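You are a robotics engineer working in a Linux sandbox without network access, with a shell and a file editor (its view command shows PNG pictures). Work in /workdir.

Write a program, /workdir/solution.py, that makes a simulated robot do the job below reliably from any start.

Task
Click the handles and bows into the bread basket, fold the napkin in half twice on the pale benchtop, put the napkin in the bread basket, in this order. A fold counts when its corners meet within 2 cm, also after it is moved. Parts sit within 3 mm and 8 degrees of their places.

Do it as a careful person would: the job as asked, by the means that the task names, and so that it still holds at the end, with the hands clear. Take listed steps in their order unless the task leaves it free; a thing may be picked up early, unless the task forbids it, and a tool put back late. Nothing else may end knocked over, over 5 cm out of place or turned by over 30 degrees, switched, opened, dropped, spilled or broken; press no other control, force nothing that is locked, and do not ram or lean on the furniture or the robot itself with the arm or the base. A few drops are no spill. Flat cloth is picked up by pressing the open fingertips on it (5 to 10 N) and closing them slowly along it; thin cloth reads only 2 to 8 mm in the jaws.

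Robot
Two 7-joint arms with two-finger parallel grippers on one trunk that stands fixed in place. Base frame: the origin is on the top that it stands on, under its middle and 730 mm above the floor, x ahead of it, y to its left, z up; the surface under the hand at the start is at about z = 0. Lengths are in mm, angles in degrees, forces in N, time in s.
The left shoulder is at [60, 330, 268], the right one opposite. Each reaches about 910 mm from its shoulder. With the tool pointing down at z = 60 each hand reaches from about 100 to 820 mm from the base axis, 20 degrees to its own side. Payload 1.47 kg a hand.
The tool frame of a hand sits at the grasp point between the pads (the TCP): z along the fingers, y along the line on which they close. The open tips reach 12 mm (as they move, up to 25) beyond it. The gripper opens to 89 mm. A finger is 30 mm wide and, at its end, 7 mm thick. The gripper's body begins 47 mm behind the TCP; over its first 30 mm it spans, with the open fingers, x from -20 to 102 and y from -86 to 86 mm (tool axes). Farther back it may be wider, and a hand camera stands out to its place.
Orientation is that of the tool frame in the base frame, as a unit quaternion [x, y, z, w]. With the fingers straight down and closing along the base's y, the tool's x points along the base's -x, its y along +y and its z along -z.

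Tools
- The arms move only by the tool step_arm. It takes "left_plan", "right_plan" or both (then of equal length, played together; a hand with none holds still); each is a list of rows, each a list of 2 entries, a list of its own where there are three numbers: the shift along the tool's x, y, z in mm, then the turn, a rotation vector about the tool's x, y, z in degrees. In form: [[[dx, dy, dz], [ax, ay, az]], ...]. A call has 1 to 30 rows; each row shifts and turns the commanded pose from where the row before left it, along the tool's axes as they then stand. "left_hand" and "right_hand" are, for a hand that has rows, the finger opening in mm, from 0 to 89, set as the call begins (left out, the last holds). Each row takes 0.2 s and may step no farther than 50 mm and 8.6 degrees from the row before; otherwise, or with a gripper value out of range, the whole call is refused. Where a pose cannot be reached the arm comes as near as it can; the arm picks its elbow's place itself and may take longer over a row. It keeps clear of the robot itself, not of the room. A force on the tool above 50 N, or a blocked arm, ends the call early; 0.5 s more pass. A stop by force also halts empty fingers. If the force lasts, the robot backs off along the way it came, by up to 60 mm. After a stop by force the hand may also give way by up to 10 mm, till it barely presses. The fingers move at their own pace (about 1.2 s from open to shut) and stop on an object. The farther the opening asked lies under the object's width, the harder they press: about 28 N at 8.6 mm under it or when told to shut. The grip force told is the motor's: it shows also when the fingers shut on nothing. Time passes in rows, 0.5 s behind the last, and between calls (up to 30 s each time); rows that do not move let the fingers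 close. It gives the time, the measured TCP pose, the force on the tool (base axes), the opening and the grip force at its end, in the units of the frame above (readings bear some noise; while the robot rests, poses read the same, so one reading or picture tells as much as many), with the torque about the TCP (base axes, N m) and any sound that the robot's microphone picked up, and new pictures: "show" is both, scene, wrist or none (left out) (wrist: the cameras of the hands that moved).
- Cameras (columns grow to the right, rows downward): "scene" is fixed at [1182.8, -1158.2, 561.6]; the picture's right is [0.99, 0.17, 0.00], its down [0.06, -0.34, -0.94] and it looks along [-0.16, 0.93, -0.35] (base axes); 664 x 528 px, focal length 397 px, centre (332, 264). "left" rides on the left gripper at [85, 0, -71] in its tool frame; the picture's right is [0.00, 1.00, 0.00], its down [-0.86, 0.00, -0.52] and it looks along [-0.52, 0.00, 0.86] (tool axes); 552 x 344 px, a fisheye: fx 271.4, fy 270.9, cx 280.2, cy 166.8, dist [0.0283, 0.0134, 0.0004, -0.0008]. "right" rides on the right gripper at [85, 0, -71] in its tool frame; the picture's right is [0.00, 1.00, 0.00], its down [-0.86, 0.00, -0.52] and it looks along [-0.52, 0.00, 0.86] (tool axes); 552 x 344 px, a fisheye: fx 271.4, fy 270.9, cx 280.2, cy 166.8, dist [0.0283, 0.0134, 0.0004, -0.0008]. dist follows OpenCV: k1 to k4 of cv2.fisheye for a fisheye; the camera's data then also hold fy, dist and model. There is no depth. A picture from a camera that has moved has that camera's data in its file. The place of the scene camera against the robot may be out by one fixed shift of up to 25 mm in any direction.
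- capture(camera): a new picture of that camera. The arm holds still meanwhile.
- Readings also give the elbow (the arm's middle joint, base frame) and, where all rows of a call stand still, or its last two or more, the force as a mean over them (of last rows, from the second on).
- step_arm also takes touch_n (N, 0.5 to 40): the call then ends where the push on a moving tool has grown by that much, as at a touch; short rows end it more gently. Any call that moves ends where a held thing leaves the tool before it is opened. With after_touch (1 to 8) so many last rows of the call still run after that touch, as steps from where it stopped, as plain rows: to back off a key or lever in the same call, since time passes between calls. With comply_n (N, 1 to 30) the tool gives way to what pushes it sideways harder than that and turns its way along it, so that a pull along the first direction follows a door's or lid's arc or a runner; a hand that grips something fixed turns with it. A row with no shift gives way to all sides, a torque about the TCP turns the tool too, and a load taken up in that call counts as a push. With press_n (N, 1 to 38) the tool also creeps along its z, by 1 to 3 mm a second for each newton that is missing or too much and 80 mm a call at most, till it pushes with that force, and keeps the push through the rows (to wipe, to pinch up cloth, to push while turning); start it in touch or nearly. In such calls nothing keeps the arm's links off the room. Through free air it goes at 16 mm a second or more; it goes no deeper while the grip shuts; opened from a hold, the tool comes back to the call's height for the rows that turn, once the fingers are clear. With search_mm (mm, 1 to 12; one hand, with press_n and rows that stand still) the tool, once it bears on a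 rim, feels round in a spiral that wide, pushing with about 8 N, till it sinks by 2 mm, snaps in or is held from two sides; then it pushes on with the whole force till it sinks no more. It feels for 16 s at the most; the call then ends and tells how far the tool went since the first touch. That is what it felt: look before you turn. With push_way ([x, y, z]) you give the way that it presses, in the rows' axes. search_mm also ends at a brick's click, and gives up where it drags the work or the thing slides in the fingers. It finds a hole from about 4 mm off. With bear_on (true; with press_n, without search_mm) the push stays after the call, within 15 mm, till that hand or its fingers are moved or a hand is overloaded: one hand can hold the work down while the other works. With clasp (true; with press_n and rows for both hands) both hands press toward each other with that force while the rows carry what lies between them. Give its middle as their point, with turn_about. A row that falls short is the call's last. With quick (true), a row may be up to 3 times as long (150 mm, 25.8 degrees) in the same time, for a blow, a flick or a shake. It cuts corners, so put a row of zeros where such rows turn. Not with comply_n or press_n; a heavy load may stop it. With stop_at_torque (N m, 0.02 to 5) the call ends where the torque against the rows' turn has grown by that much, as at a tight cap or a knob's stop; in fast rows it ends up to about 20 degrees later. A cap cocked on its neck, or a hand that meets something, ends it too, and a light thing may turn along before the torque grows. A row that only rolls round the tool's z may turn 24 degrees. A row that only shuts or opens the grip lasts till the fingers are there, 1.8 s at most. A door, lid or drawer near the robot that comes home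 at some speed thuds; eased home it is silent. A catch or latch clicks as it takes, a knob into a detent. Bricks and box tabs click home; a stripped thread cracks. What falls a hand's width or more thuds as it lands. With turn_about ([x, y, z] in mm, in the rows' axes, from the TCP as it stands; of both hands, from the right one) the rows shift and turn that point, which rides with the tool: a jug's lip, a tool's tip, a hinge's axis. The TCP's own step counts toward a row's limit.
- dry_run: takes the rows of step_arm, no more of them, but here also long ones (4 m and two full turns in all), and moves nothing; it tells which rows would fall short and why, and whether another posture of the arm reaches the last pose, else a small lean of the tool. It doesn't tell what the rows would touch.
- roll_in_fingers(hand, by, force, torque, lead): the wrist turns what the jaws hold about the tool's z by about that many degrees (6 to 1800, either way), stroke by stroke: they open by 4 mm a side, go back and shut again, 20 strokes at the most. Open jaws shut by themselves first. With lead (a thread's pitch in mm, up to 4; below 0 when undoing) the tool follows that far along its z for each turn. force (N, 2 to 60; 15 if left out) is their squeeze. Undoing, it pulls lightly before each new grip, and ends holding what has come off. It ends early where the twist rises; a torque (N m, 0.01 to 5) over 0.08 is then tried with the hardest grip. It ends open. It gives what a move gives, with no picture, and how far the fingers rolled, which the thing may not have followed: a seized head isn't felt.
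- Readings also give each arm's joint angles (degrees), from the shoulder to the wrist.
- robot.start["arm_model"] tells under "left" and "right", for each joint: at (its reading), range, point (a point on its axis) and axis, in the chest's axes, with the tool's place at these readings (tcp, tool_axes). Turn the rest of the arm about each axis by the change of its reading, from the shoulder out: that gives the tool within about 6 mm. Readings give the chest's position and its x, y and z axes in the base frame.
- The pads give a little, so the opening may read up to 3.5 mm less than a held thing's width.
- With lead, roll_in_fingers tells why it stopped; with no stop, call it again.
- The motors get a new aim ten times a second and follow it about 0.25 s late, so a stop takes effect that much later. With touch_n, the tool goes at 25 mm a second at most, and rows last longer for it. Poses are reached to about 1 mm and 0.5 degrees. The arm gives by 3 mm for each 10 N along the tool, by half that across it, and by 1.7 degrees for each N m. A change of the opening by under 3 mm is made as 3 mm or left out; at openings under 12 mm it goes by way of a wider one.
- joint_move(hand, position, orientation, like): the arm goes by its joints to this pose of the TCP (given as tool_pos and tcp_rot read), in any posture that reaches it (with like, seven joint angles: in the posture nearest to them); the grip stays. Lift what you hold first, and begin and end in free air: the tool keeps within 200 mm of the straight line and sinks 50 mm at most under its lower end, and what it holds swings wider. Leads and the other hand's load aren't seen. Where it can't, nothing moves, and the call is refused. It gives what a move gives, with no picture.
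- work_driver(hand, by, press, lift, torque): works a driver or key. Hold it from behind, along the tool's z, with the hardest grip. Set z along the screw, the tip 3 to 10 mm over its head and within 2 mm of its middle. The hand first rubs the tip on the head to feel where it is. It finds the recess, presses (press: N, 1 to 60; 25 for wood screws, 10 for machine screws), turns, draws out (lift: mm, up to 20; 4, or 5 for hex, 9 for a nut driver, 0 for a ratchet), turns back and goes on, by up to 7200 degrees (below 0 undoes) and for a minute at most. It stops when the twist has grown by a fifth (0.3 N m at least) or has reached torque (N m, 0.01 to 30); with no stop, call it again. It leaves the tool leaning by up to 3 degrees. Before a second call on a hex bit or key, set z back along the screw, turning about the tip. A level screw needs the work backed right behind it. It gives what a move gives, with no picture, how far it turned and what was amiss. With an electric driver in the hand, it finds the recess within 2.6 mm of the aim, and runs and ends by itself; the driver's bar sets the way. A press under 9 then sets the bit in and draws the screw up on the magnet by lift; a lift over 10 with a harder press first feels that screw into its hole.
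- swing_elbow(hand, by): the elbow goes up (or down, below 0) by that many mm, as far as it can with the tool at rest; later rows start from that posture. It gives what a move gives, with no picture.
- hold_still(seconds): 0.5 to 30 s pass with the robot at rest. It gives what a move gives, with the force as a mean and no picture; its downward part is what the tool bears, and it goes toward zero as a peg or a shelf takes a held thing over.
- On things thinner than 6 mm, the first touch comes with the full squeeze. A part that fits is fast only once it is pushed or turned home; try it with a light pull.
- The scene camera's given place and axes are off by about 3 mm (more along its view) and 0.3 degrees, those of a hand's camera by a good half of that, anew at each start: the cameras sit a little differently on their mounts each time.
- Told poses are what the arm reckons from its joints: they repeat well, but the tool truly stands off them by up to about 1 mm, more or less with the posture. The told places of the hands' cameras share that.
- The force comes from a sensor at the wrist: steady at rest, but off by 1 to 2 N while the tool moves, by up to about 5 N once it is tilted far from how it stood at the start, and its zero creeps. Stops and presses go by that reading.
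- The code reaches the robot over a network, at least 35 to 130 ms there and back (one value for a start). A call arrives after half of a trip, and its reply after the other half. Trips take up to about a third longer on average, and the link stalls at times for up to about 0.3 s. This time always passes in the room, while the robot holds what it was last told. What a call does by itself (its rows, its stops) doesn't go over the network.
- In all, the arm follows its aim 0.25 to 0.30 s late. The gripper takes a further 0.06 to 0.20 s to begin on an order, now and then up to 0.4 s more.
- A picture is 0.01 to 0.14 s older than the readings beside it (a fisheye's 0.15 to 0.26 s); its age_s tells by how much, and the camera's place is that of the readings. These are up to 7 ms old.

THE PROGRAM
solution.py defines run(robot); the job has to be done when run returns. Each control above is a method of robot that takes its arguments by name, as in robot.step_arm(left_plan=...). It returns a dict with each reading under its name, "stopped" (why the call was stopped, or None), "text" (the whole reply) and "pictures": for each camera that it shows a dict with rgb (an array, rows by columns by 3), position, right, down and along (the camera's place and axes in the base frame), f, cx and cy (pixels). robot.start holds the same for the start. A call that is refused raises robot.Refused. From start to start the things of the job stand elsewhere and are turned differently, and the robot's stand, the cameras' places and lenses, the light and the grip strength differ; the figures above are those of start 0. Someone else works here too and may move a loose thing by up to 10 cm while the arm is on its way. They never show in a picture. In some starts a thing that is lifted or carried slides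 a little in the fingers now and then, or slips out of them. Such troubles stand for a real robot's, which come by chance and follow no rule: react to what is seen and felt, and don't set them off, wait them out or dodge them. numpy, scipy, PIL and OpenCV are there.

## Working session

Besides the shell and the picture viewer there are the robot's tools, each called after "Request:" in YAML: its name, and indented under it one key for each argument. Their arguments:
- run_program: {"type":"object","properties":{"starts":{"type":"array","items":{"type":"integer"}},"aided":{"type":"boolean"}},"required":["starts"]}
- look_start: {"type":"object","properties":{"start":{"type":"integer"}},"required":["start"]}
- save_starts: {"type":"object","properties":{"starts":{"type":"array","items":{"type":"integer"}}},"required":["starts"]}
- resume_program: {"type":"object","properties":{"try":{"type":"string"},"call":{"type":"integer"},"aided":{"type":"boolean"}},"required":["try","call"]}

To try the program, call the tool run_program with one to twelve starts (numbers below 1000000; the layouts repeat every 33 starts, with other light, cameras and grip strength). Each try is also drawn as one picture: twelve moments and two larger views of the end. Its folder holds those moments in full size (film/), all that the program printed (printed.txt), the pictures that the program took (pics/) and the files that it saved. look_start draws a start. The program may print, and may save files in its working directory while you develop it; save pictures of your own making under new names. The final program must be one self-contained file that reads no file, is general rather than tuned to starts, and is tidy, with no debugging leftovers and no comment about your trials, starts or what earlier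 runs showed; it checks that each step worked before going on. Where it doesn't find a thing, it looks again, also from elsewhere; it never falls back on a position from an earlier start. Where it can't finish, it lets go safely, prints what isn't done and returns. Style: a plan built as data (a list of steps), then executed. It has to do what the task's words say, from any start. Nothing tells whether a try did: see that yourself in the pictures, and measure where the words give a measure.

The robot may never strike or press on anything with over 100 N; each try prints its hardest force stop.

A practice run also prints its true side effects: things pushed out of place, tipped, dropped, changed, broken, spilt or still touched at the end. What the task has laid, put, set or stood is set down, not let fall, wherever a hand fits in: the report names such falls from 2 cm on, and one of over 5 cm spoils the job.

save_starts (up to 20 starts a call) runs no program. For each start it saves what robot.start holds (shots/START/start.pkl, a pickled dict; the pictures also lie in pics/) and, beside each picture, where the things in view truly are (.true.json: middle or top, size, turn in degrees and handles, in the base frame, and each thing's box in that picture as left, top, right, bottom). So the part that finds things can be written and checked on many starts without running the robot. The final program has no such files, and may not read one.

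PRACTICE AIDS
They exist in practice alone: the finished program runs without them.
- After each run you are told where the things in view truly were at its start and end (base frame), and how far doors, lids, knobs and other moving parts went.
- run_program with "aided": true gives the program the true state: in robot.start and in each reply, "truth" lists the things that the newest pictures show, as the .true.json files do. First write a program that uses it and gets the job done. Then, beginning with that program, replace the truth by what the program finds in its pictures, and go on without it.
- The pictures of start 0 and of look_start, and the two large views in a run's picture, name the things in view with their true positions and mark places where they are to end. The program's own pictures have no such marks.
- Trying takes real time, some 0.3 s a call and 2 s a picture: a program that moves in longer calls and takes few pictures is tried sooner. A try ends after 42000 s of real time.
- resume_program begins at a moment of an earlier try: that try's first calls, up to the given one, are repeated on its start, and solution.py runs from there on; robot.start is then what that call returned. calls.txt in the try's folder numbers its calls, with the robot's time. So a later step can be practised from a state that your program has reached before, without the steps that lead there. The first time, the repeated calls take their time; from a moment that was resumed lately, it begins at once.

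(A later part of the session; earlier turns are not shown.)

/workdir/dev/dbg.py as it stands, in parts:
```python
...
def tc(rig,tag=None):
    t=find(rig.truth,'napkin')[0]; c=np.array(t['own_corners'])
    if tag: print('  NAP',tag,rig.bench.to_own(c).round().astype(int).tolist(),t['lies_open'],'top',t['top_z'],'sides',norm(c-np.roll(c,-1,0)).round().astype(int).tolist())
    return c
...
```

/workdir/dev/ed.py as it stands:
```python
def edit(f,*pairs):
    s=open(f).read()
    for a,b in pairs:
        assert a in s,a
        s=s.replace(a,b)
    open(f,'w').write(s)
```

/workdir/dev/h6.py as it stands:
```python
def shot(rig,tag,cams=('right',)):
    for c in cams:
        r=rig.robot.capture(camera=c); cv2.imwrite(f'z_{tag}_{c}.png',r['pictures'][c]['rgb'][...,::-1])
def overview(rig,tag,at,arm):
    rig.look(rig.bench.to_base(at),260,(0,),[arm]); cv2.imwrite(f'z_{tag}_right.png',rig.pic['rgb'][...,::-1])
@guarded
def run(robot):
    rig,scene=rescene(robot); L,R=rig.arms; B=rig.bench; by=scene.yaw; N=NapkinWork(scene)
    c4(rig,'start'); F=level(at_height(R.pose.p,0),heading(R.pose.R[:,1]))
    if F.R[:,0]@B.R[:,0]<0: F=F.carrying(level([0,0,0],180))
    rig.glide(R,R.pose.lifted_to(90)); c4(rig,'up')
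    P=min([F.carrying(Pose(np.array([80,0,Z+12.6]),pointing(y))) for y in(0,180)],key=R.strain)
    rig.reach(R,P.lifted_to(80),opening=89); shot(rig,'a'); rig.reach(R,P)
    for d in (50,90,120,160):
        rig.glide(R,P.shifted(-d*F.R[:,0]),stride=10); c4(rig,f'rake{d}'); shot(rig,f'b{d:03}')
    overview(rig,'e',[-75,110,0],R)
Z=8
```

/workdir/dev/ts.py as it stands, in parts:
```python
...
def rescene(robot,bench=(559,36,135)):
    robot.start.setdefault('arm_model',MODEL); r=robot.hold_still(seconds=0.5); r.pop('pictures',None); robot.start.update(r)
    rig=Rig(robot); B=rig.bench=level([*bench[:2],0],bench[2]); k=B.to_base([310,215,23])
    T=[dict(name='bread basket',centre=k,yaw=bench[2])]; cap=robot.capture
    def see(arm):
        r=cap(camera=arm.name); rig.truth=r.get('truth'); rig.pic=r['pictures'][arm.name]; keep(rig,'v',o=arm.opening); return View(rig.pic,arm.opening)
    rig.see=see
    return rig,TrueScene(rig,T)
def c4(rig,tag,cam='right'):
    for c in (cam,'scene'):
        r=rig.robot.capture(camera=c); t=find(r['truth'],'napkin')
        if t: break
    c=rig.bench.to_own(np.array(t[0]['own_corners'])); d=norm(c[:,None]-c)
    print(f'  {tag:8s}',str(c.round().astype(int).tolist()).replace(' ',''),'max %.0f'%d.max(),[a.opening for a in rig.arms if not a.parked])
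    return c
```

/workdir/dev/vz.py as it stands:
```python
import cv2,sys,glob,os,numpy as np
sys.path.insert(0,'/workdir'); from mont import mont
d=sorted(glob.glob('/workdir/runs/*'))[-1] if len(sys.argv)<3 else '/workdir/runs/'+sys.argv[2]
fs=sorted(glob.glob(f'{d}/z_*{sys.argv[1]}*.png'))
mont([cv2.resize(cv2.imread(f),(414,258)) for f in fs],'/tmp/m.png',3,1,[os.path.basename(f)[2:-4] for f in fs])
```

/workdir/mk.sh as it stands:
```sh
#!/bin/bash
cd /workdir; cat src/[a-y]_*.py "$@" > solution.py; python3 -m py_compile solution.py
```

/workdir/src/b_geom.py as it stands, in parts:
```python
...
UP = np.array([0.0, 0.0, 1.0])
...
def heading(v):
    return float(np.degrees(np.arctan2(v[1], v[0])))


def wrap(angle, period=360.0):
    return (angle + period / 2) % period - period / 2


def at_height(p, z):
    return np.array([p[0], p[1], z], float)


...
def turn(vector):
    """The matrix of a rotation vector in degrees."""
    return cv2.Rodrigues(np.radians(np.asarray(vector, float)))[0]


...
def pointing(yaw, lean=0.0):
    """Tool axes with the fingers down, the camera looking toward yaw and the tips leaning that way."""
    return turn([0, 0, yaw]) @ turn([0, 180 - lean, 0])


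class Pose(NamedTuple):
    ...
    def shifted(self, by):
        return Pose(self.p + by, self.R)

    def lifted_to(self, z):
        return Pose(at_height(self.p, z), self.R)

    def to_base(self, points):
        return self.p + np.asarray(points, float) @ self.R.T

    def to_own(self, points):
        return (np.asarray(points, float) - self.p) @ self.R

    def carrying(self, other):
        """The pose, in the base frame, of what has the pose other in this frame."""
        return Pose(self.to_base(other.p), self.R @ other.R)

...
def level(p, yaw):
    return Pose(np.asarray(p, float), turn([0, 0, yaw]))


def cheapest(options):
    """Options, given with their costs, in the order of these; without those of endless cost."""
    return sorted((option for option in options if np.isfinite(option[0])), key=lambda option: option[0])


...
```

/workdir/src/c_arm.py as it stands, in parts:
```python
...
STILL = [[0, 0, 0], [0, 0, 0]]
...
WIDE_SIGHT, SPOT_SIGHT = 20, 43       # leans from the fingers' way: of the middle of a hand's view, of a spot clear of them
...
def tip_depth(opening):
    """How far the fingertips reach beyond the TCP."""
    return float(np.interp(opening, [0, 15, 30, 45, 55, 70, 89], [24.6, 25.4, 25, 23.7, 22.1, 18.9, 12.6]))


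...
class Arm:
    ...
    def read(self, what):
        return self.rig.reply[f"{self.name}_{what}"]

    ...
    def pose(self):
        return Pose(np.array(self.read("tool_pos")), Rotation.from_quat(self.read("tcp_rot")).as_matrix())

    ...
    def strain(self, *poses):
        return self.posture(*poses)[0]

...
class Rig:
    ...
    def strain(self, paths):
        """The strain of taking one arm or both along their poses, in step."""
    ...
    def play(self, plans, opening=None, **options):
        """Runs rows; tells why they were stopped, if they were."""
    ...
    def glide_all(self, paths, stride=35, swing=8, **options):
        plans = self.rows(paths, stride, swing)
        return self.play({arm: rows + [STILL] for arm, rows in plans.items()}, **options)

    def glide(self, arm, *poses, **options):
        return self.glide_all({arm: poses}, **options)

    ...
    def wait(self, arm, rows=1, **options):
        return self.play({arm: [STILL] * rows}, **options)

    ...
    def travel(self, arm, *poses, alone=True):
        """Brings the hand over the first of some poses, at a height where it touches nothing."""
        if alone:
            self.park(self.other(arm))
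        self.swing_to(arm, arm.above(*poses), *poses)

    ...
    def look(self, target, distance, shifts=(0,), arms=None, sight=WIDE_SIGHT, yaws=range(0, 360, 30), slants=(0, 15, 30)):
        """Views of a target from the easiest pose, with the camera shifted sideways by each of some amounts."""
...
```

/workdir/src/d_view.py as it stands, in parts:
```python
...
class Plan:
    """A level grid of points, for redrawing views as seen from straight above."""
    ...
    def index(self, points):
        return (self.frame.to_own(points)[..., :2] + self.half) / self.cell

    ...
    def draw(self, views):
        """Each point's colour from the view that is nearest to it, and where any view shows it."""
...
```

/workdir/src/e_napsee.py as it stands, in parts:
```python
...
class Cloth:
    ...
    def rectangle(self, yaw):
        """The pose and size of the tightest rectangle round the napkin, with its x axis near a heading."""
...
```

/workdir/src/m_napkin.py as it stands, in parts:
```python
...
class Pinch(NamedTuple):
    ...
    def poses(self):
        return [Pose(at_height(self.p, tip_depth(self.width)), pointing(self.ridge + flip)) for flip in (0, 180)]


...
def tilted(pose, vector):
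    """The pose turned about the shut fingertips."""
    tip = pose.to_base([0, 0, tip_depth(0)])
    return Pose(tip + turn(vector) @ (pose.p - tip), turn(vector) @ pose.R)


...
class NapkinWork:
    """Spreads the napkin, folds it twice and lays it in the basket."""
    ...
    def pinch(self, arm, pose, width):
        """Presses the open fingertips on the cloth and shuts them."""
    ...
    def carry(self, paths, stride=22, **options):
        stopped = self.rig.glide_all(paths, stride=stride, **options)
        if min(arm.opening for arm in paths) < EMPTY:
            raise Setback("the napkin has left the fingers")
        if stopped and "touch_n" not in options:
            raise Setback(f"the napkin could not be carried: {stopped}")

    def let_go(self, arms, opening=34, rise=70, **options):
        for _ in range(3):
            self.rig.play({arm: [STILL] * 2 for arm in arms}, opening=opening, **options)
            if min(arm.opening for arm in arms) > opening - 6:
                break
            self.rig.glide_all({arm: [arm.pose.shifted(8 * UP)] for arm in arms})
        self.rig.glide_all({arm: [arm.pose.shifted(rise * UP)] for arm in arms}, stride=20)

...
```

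Request:
resume_program:
  try: "051_start13"
  call: 119
  aided: true

```text
start 13: the program ran to its end; ended at 267 s after 25 calls; force stops 0; side effects: none; picture: runs/052_start13/film.png
truly, at the start (base frame, mm): rope handle middle [762.0, -318.0, 44.0], turned 160.0 degrees; rope handle middle [714.0, -302.0, 44.0], turned 160.0 degrees; twine bow middle [643.0, -343.0, 18.0], turned 46.0 degrees; twine bow middle [622.0, -232.0, 25.0], turned 160.0 degrees; twine bow middle [538.0, -259.0, 20.0], turned -121.0 degrees; napkin middle [331.0, -230.0, 14.0], its own corners [[470.0, -168.0, 1.0], [417.0, -215.0, 1.0], [173.0, -256.0, 1.0], [355.0, -283.0, 1.0]], 26% lying open; pale benchtop top [276.0, -247.0, 0.0], turned 135.0 degrees; bread basket top [187.0, 103.0, 5.0], turned 135.0 degrees; bread basket middle [187.0, 103.0, 23.0], turned 135.0 degrees
truly, at the end (base frame, mm): rope handle middle [788.0, -341.0, 44.0], turned 161.0 degrees; rope handle middle [741.0, -325.0, 44.0], turned 161.0 degrees; twine bow middle [666.0, -379.0, 14.0], turned -6.0 degrees; twine bow middle [648.0, -256.0, 25.0], turned 161.0 degrees; twine bow middle [564.0, -284.0, 20.0], turned -121.0 degrees; napkin middle [607.0, -172.0, 11.0], its own corners [[667.0, -129.0, 30.0], [655.0, -125.0, 9.0], [689.0, -173.0, 1.0], [703.0, -153.0, 1.0]], 21% lying open; pale benchtop top [276.0, -247.0, 0.0], turned 135.0 degrees; bread basket top [187.0, 103.0, 5.0], turned 135.0 degrees; handle board middle [684.0, -306.0, 11.0], turned 161.0 degrees; bread basket middle [187.0, 103.0, 23.0], turned 135.0 degrees
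  start    [[-62,49,5],[-66,44,6],[-149,47,1],[-147,42,2]] max 87 [0.0, 23.5]
  up       [[-62,49,5],[-66,44,6],[-149,47,1],[-147,42,2]] max 87 [0.0, 23.5]
  rake50   [[-74,46,5],[-76,45,5],[-157,38,1],[-153,30,1]] max 83 [0.0, 88.8]
  rake90   [[-109,54,4],[-108,49,4],[-184,42,1],[-179,25,1]] max 76 [0.0, 88.8]
  rake120  [[-136,54,5],[-136,49,5],[-204,52,1],[-200,30,1]] max 69 [0.0, 88.8]
  rake160  [[-178,55,6],[-177,49,6],[-240,56,1],[-236,33,1]] max 63 [0.0, 88.8]
```

```bash
cd /workdir && python3 dev/vz.py right
```

```text
(no output)
```

View /tmp/m.png

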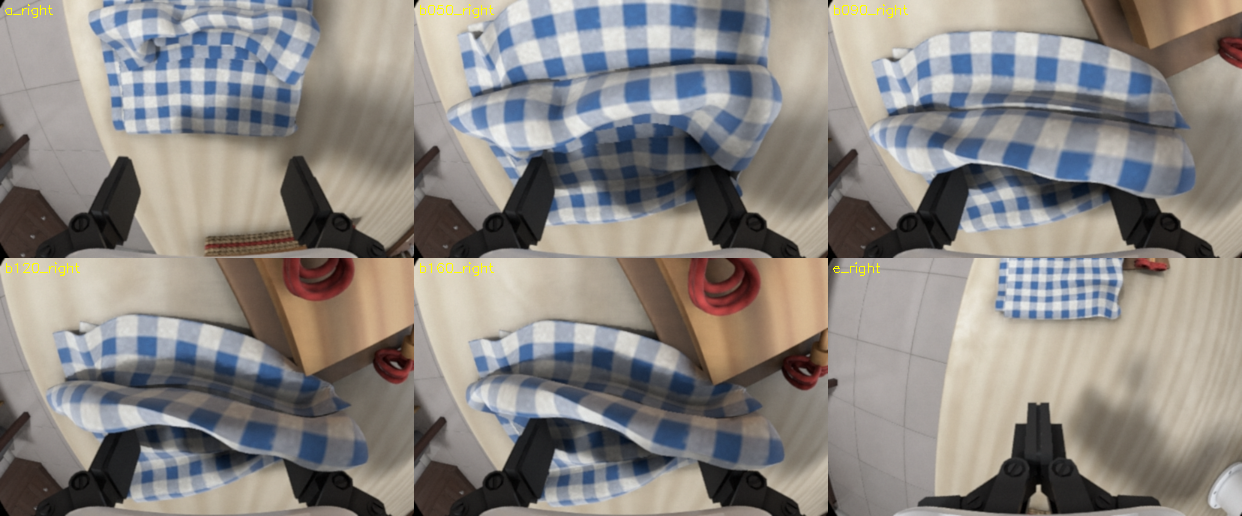

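```bash
cd /workdir && python3 - <<'E'
exec(open('/workdir/dev/ed.py').read())
edit('dev/h6.py',("np.array([80,0,Z+12.6])","np.array([32,0,Z+12.6])"),("for d in (50,90,120,160)","for d in (0,25,50,75)"),("Z=8","Z=9"),("    overview(","    rig.glide(R,R.pose.lifted_to(70)); c4(rig,'up')\n    overview("))
E
./mk.sh dev/dbg.py dev/ts.py dev/nlog.py dev/h6.py
```

```text
(no output)
```

Request:
resume_program:
  try: "051_start13"
  call: 119
  aided: true

```text
start 13: the program ran to its end; ended at 265 s after 26 calls; force stops 0; side effects: none; picture: runs/053_start13/film.png
truly, at the start (base frame, mm): rope handle middle [762.0, -318.0, 44.0], turned 160.0 degrees; rope handle middle [714.0, -302.0, 44.0], turned 160.0 degrees; twine bow middle [643.0, -343.0, 18.0], turned 46.0 degrees; twine bow middle [622.0, -232.0, 25.0], turned 160.0 degrees; twine bow middle [538.0, -259.0, 20.0], turned -121.0 degrees; napkin middle [331.0, -230.0, 14.0], its own corners [[470.0, -168.0, 1.0], [417.0, -215.0, 1.0], [173.0, -256.0, 1.0], [355.0, -283.0, 1.0]], 26% lying open; pale benchtop top [276.0, -247.0, 0.0], turned 135.0 degrees; bread basket top [187.0, 103.0, 5.0], turned 135.0 degrees; bread basket middle [187.0, 103.0, 23.0], turned 135.0 degrees
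truly, at the end (base frame, mm): rope handle middle [762.0, -318.0, 44.0], turned 160.0 degrees; rope handle middle [714.0, -302.0, 44.0], turned 160.0 degrees; twine bow middle [643.0, -343.0, 18.0], turned 46.0 degrees; twine bow middle [622.0, -232.0, 25.0], turned 160.0 degrees; twine bow middle [538.0, -259.0, 20.0], turned -121.0 degrees; napkin middle [542.0, -105.0, 5.0], its own corners [[623.0, -84.0, 12.0], [594.0, -67.0, 11.0], [634.0, -104.0, 1.0], [642.0, -94.0, 1.0]], 23% lying open; pale benchtop top [276.0, -247.0, 0.0], turned 135.0 degrees; bread basket top [187.0, 103.0, 5.0], turned 135.0 degrees; handle board middle [658.0, -282.0, 11.0], turned 160.0 degrees; bread basket middle [187.0, 103.0, 23.0], turned 135.0 degrees
  start    [[-62,49,5],[-66,44,6],[-149,47,1],[-147,42,2]] max 87 [0.0, 23.5]
  up       [[-62,49,5],[-66,44,6],[-149,47,1],[-147,42,2]] max 87 [0.0, 23.5]
  rake0    [[-64,48,7],[-66,44,6],[-149,47,1],[-147,42,2]] max 86 [0.0, 88.8]
  rake25   [[-85,54,11],[-86,47,8],[-149,46,1],[-147,40,2]] max 66 [0.0, 88.8]
  rake50   [[-106,49,11],[-93,47,12],[-152,46,1],[-150,37,1]] max 60 [0.0, 88.8]
  rake75   [[-132,52,14],[-99,48,12],[-153,47,1],[-150,33,3]] max 55 [0.0, 88.8]
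  up       [[-130,40,12],[-98,48,11],[-152,46,1],[-151,33,1]] max 56 [0.0, 88.8]
```

```bash
cd /workdir && python3 dev/vz.py right
```

```text
(no output)
```

View /tmp/m.png

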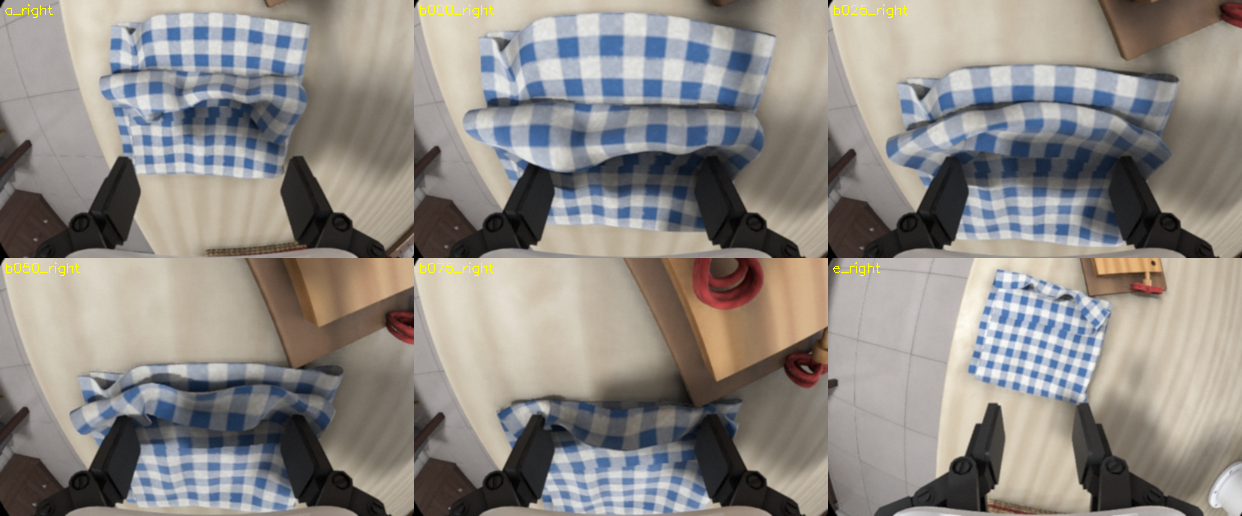

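```bash
cd /workdir && cat > dev/h7.py <<'E'
def shot(rig,tag,cams=('right','left')):
    for c in cams:
        r=rig.robot.capture(camera=c); cv2.imwrite(f'z_{tag}_{c}.png',r['pictures'][c]['rgb'][...,::-1])
def overview(rig,tag,at,arm):
    rig.look(rig.bench.to_base(at),260,(0,),[arm],SPOT_SIGHT-8); cv2.imwrite(f'z_{tag}_right.png',rig.pic['rgb'][...,::-1])
def tipat(p,R,w=0): return Pose(p-tip_depth(w)*R[:,2],R)
@guarded
def run(robot):
    rig,scene=rescene(robot); L,R=rig.arms; B=rig.bench; by=scene.yaw; N=NapkinWork(scene)
    c=c4(rig,'start'); a,b=c[:2].mean(0),c[2:].mean(0); t=heading(a-b); F=B.carrying(level(at_height(a,0),t))   # x out of the near end
    ys={L:18,R:132}; best=[]
    for fl,fr in itertools.product((90,-90),(90,-90)):
        Rs={L:F.R@turn([TILT,0,0])@pointing(fl),R:F.R@turn([-TILT,0,0])@pointing(fr)}
        paths={k:[tipat(F.to_base([x,ys[k],z]),Rs[k]) for x,z in((-IN,4),(-140,110),(-300,10))] for k in(L,R)}
        best.append((rig.strain(paths),Rs)); print(fl,fr,best[-1][0])
    Rs=cheapest(best)[0][1]
    at=lambda x,z,w=0,o=0:{k:tipat(F.to_base([x,ys[k]+o*np.sign(ys[k]-76),z+4]),Rs[k],w) for k in(L,R)}
    path=lambda *xs:{k:[at(*x)[k] for x in xs] for k in(L,R)}
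    rig.travel(R,at(-IN,100,0,40)[R]); rig.travel(L,at(-IN,100,0,60)[L],alone=False)
    rig.glide_all(path((-IN,35,W)),opening=W); rig.glide_all(path((-IN,5,W)),stride=8)
    rig.play({k:[STILL]*5 for k in(L,R)},press_n=8); rig.play({k:[STILL]*2 for k in(L,R)},opening=0,press_n=8)
    rig.glide_all({k:[k.pose.shifted(8*UP)] for k in(L,R)}); c=c4(rig,'pinched'); shot(rig,'a')
    far=F.to_own(B.to_base(c[2:].mean(0)))[0]; end=far+IN+22; mid=(end-IN)/2; r=-IN-mid; print('far',far,'r',r)
    N.carry(path(*[(mid+r*np.cos(np.radians(g)),12+0.95*r*np.sin(np.radians(g))) for g in(20,45,70,90)]),stride=12); c4(rig,'top')
    N.carry(path(*[(mid+r*np.cos(np.radians(g)),Z+0.95*r*np.sin(np.radians(g))) for g in(110,135,160,180)]),stride=12); c4(rig,'down'); shot(rig,'b')
    rig.play({k:[STILL]*2 for k in(L,R)},opening=24); c4(rig,'open')
    for d in (20,40,60):
        rig.glide_all(path((end-d,Z)),stride=8); c4(rig,f'sweep{d}'); shot(rig,f'd{d}')
    rig.glide_all(path((end-60,150,0,40))); c4(rig,'up'); overview(rig,'e',[-75,110,0],R)
W,IN,TILT,Z=50,30,15,7
E
./mk.sh dev/dbg.py dev/ts.py dev/nlog.py dev/h7.py
```

```text
(no output)
```

Request:
resume_program:
  try: "041_start13"
  call: 99
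  aided: true

```text
start 13: the program ran to its end; ended at 216 s after 2 calls; force stops 0; side effects: none; picture: runs/054_start13/film.png
truly, at the start (base frame, mm): rope handle middle [762.0, -318.0, 44.0], turned 160.0 degrees; rope handle middle [714.0, -302.0, 44.0], turned 160.0 degrees; twine bow middle [643.0, -343.0, 18.0], turned 46.0 degrees; twine bow middle [622.0, -232.0, 25.0], turned 160.0 degrees; twine bow middle [538.0, -259.0, 20.0], turned -121.0 degrees; napkin middle [331.0, -230.0, 14.0], its own corners [[470.0, -168.0, 1.0], [417.0, -215.0, 1.0], [173.0, -256.0, 1.0], [355.0, -283.0, 1.0]], 26% lying open; pale benchtop top [276.0, -247.0, 0.0], turned 135.0 degrees; bread basket top [187.0, 103.0, 5.0], turned 135.0 degrees; bread basket middle [187.0, 103.0, 23.0], turned 135.0 degrees
truly, at the end (base frame, mm): rope handle middle [762.0, -318.0, 44.0], turned 160.0 degrees; rope handle middle [714.0, -302.0, 44.0], turned 160.0 degrees; twine bow middle [643.0, -343.0, 18.0], turned 46.0 degrees; twine bow middle [622.0, -232.0, 25.0], turned 160.0 degrees; twine bow middle [538.0, -259.0, 20.0], turned -121.0 degrees; napkin middle [494.0, -47.0, 3.0], its own corners [[441.0, 117.0, 3.0], [438.0, 112.0, 1.0], [646.0, -118.0, 1.0], [649.0, -115.0, 1.0]], 48% lying open; pale benchtop top [276.0, -247.0, 0.0], turned 135.0 degrees; lantern foot middle [389.0, -764.0, 83.0], turned 135.0 degrees; handle board middle [658.0, -282.0, 11.0], turned 160.0 degrees; wound flower pot middle [283.0, -657.0, 38.0], turned 135.0 degrees; bread basket middle [187.0, 103.0, 23.0], turned 135.0 degrees; dyed twine ball middle [432.0, -891.0, 34.0], turned -5.0 degrees
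  start    [[141,26,3],[139,32,1],[-170,47,1],[-170,43,1]] max 312 [0.0, 35.6]
90 90 inf
90 -90 inf
-90 90 inf
-90 -90 inf
EXC IndexError('list index out of range') [('run', 1236)]
```

```bash
cd /workdir && python3 dev/vz.py t
```

```text
Traceback (most recent call last):
  File "/workdir/dev/vz.py", line 5, in <module>
    mont([cv2.resize(cv2.imread(f),(414,258)) for f in fs],'/tmp/m.png',3,1,[os.path.basename(f)[2:-4] for f in fs])
    ~~~~^^^^^^^^^^^^^^^^^^^^^^^^^^^^^^^^^^^^^^^^^^^^^^^^^^^^^^^^^^^^^^^^^^^^^^^^^^^^^^^^^^^^^^^^^^^^^^^^^^^^^^^^^^^^
  File "/workdir/mont.py", line 5, in mont
    h=max(i.shape[0] for i in ims); w=max(i.shape[1] for i in ims)
ValueError: max() iterable argument is empty
```

View /tmp/m.png

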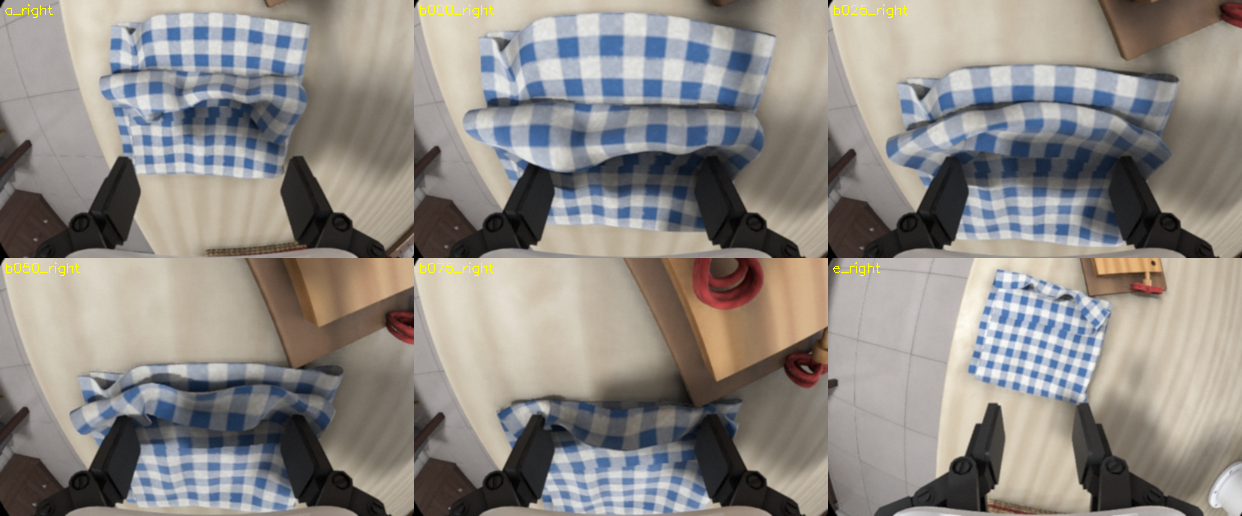

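```bash
cd /workdir && python3 - <<'E'
exec(open('/workdir/dev/ed.py').read())
edit('dev/h7.py',("""    ys={L:18,R:132}; best=[]
    for fl,fr in itertools.product((90,-90),(90,-90)):
        Rs={L:F.R@turn([TILT,0,0])@pointing(fl),R:F.R@turn([-TILT,0,0])@pointing(fr)}""","""    best=[]
    for s,fl,fr in itertools.product((1,-1),(90,-90),(90,-90)):
        ys={L:75-57*s,R:75+57*s}
        Rs={L:F.R@turn([TILT*s,0,0])@pointing(fl),R:F.R@turn([-TILT*s,0,0])@pointing(fr)}"""),
("(-300,10))]","(-270,10))]"),("best.append((rig.strain(paths),Rs)); print(fl,fr,best[-1][0])","best.append((rig.strain(paths),Rs,ys)); print(s,fl,fr,best[-1][0],[k.strain(*p) for k,p in paths.items()])"),
("Rs=cheapest(best)[0][1]","_,Rs,ys=cheapest(best)[0]"))
E
./mk.sh dev/dbg.py dev/ts.py dev/nlog.py dev/h7.py
```

```text
(no output)
```

Request:
resume_program:
  try: "041_start13"
  call: 99
  aided: true

```text
start 13: the program ran to its end; ended at 268 s after 41 calls; force stops 0; side effects: none; picture: runs/055_start13/film.png
truly, at the start (base frame, mm): rope handle middle [762.0, -318.0, 44.0], turned 160.0 degrees; rope handle middle [714.0, -302.0, 44.0], turned 160.0 degrees; twine bow middle [643.0, -343.0, 18.0], turned 46.0 degrees; twine bow middle [622.0, -232.0, 25.0], turned 160.0 degrees; twine bow middle [538.0, -259.0, 20.0], turned -121.0 degrees; napkin middle [331.0, -230.0, 14.0], its own corners [[470.0, -168.0, 1.0], [417.0, -215.0, 1.0], [173.0, -256.0, 1.0], [355.0, -283.0, 1.0]], 26% lying open; pale benchtop top [276.0, -247.0, 0.0], turned 135.0 degrees; bread basket top [187.0, 103.0, 5.0], turned 135.0 degrees; bread basket middle [187.0, 103.0, 23.0], turned 135.0 degrees
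truly, at the end (base frame, mm): rope handle middle [762.0, -318.0, 44.0], turned 160.0 degrees; rope handle middle [714.0, -302.0, 44.0], turned 160.0 degrees; twine bow middle [643.0, -343.0, 18.0], turned 46.0 degrees; twine bow middle [622.0, -232.0, 25.0], turned 160.0 degrees; twine bow middle [538.0, -259.0, 20.0], turned -121.0 degrees; napkin middle [541.0, -96.0, 5.0], its own corners [[615.0, -69.0, 17.0], [594.0, -70.0, 12.0], [635.0, -107.0, 1.0], [646.0, -96.0, 1.0]], 24% lying open; pale benchtop top [276.0, -247.0, 0.0], turned 135.0 degrees; bread basket top [187.0, 103.0, 5.0], turned 135.0 degrees; handle board middle [658.0, -282.0, 11.0], turned 160.0 degrees; bread basket middle [187.0, 103.0, 23.0], turned 135.0 degrees
  start    [[141,26,3],[139,32,1],[-170,47,1],[-170,43,1]] max 312 [0.0, 35.6]
1 90 90 5.805040413249958 [np.float64(1.1469466375081063), np.float64(4.580754193119971)]
1 90 -90 inf [np.float64(1.1469466375081063), inf]
1 -90 90 inf [np.float64(1.517835444025114), np.float64(4.580754193119971)]
1 -90 -90 inf [np.float64(1.517835444025114), inf]
-1 90 90 inf [np.float64(0.7940778777397123), np.float64(0.07081207156643729)]
-1 90 -90 inf [np.float64(0.7940778777397123), np.float64(4.990519358674922)]
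-1 -90 90 inf [np.float64(0.4062848928072157), np.float64(0.07081207156643729)]
-1 -90 -90 inf [np.float64(0.4062848928072157), np.float64(4.990519358674922)]
  pinched  [[111,25,5],[122,38,2],[-151,46,1],[-149,42,1]] max 272 [2.7, 1.9]
far -290.29361827265825 r 104.14680913632913
  top      [[8,29,110],[18,42,108],[-144,45,1],[-143,40,1]] max 194 [2.7, 1.9]
  down     [[-97,35,7],[-88,48,6],[-143,44,1],[-142,36,1]] max 56 [2.7, 1.9]
  open     [[-81,33,6],[-77,47,5],[-143,44,1],[-142,35,1]] max 66 [23.5, 24.0]
  sweep20  [[-95,34,4],[-94,49,5],[-148,45,1],[-148,33,2]] max 57 [23.5, 24.0]
  sweep40  [[-112,35,11],[-110,53,15],[-155,47,1],[-154,33,1]] max 51 [23.5, 24.0]
  sweep60  [[-114,35,15],[-100,49,12],[-155,47,1],[-155,32,1]] max 58 [23.5, 24.0]
  up       [[-114,35,17],[-100,50,12],[-155,47,1],[-155,32,1]] max 59 [23.5, 24.0]
```

```bash
cd /workdir && python3 dev/vz.py t
```

```text
(no output)
```

View /tmp/m.png

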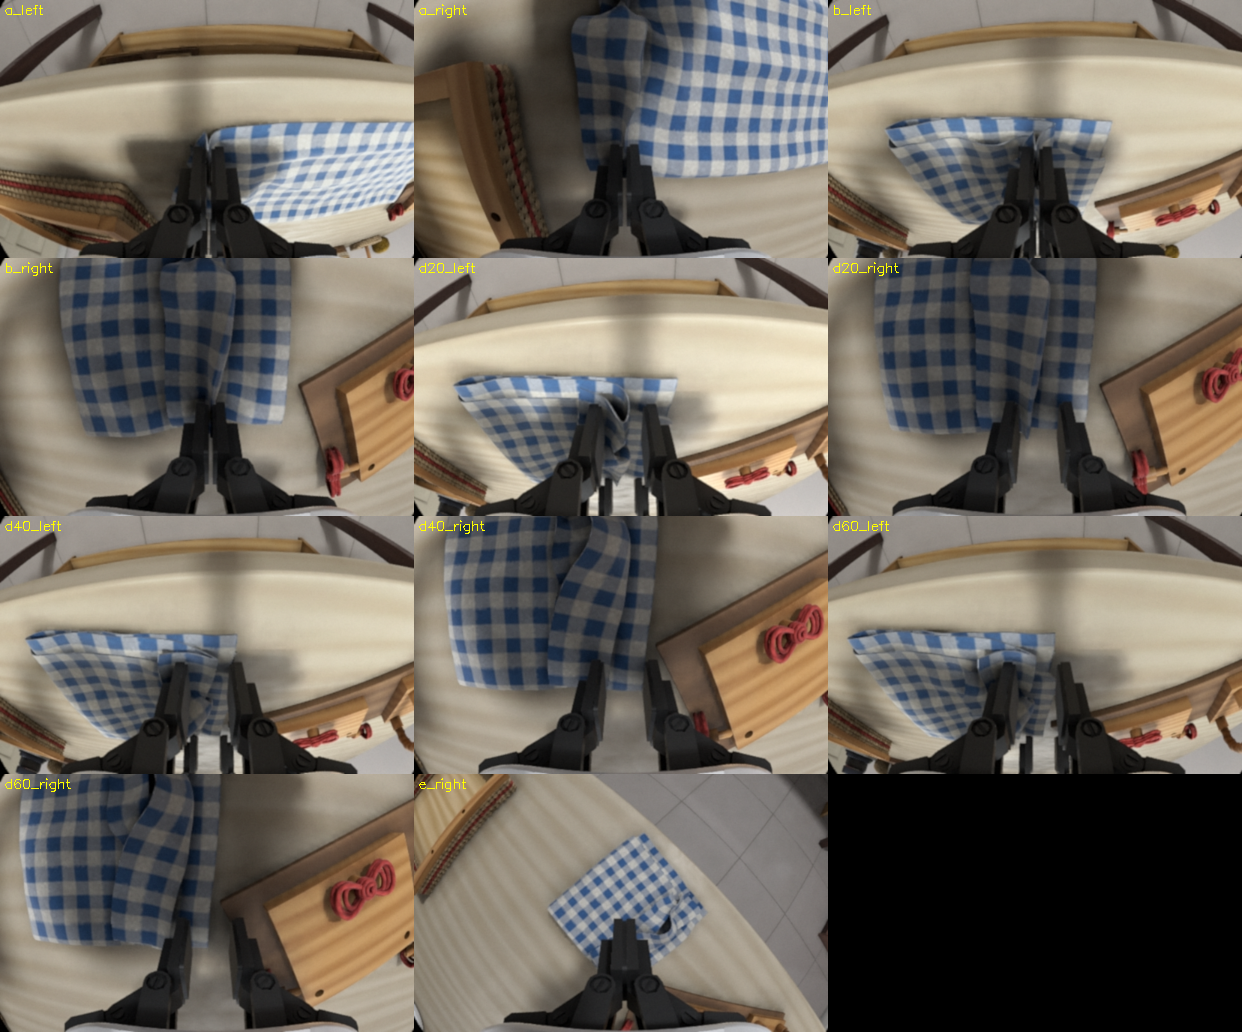

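```bash
cd /workdir && cat > dev/hx.py <<'E'
def shot(rig,tag,cams=('right',)):
    for c in cams:
        r=rig.robot.capture(camera=c); cv2.imwrite(f'z_{tag}_{c}.png',r['pictures'][c]['rgb'][...,::-1])
def top(N,tag):
    rig=N.rig; N.scene.napkin_at=rig.bench.to_base([0,120,0]); v=N.look(300,(-50,50),[rig.arms[1]])
    P=Plan(rig.bench.carrying(level([0,120,4],180)),(331,206),0.8); im=P.draw(v)[0].astype(np.uint8)[...,::-1].copy()
    for i,k in enumerate(P.index(tc(rig)).astype(int)): cv2.circle(im,tuple(k),4,[(0,0,255),(0,200,0),(255,0,255),(0,255,255)][i],1)
    cv2.imwrite(f'z_{tag}_top.png',im[:,::-1])
def rehang(N,pinch,flipped,L,tag,lean=0):
    rig=N.rig; R=rig.arms[1]; B=rig.bench; by=N.scene.yaw
    # ridge: bulk to the left. unflipped: bulk must trail toward -v, ridge heading 180
    want=by+(0 if flipped else 180); best=[]
    for P in pinch.poses():
        for tw in (wrap(want-pinch.ridge),wrap(want-pinch.ridge)-360*np.sign(wrap(want-pinch.ridge))):
            Rm=turn([0,0,tw])@P.R; at=lambda v,z,l=0:tilted(Pose(B.to_base([0,v,z]),Rm),l*B.R[:,0])
            path=[P.lifted_to(L+50),Pose(B.to_base([0,70,L+55]),turn([0,0,tw/2])@P.R),at(-25,L+50,lean),at(-25,L-8,lean),at(45,L-22,lean),at(L+15,48),at(L+40,38)]
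            best.append((R.strain(P,*path),P,path))
    _,P,path=cheapest(best)[0]; rig.travel(R,P,*path); N.pinch(R,P,pinch.width); c4(rig,tag)
    N.carry({R:path[:3]},stride=15); rig.wait(R,2); c4(rig,'hang'); shot(rig,tag+'a')
    N.carry({R:path[3:]},stride=15); c4(rig,'laid'); N.let_go([R],40); c4(rig,'up'); top(N,tag+'b')
def nose_pinch(N,inset=27,w=58,aside=0):
    sq,size=N.cloth.rectangle(N.scene.yaw+90); print('  rect',size)
    return Pinch(sq.to_base([size[0]/2-inset,aside,0]),heading(sq.R[:,1]),w)
PLEAT=1.3,13
E
cat > dev/h8.py <<'E'
@guarded
def run(robot):
    rig,scene=rescene(robot); N=NapkinWork(scene); c4(rig,'start'); top(N,'0')
    rehang(N,nose_pinch(N),True,130,'1')
    rehang(N,nose_pinch(N),True,130,'2')
E
./mk.sh dev/dbg.py dev/ts.py dev/nlog.py dev/hx.py dev/h8.py
```

```text
(no output)
```

Request:
resume_program:
  try: "048_start13"
  call: 152
  aided: true

```text
start 13: the program ran to its end; ended at 393 s after 54 calls; force stops 0; side effects: none; picture: runs/056_start13/film.png
truly, at the start (base frame, mm): rope handle middle [762.0, -318.0, 44.0], turned 160.0 degrees; rope handle middle [714.0, -302.0, 44.0], turned 160.0 degrees; twine bow middle [643.0, -343.0, 18.0], turned 46.0 degrees; twine bow middle [622.0, -232.0, 25.0], turned 160.0 degrees; twine bow middle [538.0, -259.0, 20.0], turned -121.0 degrees; napkin middle [331.0, -230.0, 14.0], its own corners [[470.0, -168.0, 1.0], [417.0, -215.0, 1.0], [173.0, -256.0, 1.0], [355.0, -283.0, 1.0]], 26% lying open; pale benchtop top [276.0, -247.0, 0.0], turned 135.0 degrees; bread basket top [187.0, 103.0, 5.0], turned 135.0 degrees; bread basket middle [187.0, 103.0, 23.0], turned 135.0 degrees
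truly, at the end (base frame, mm): rope handle middle [762.0, -318.0, 44.0], turned 160.0 degrees; rope handle middle [714.0, -302.0, 44.0], turned 160.0 degrees; twine bow middle [643.0, -343.0, 18.0], turned 46.0 degrees; twine bow middle [622.0, -232.0, 25.0], turned 160.0 degrees; twine bow middle [538.0, -259.0, 20.0], turned -121.0 degrees; napkin middle [441.0, -81.0, 7.0], its own corners [[394.0, 12.0, 1.0], [427.0, 6.0, 1.0], [438.0, 10.0, 1.0], [438.0, 22.0, 1.0]], 23% lying open; pale benchtop top [276.0, -247.0, 0.0], turned 135.0 degrees; bread basket top [187.0, 103.0, 5.0], turned 135.0 degrees; handle board middle [658.0, -282.0, 11.0], turned 160.0 degrees; bread basket middle [187.0, 103.0, 23.0], turned 135.0 degrees
  start    [[92,74,1],[69,62,1],[49,52,4],[66,61,2]] max 48 [0.0, 34.3]
  rect [160.1 175.3]
  1        [[91,90,1],[67,80,1],[49,74,3],[58,79,3]] max 45 [3.5]
  hang     [[-73,-16,47],[-54,-33,48],[-45,-21,45],[-62,-13,52]] max 29 [3.5]
  laid     [[-86,74,1],[-62,76,5],[-49,74,1],[-72,85,1]] max 37 [3.5]
  up       [[-86,73,1],[-62,76,5],[-50,73,1],[-71,84,1]] max 35 [39.7]
  rect [129.9 178. ]
  2        [[-86,90,1],[-62,91,4],[-49,87,1],[-71,98,1]] max 37 [11.6]
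  hang     [[82,7,85],[64,-13,81],[57,-21,75],[65,-30,69]] max 44 [4.1]
  laid     [[100,137,1],[72,115,1],[67,104,1],[76,96,1]] max 48 [4.1]
  up       [[100,134,1],[72,115,1],[67,104,1],[76,95,1]] max 45 [40.0]
```

```bash
cd /workdir && python3 dev/vz.py t
```

```text
(no output)
```

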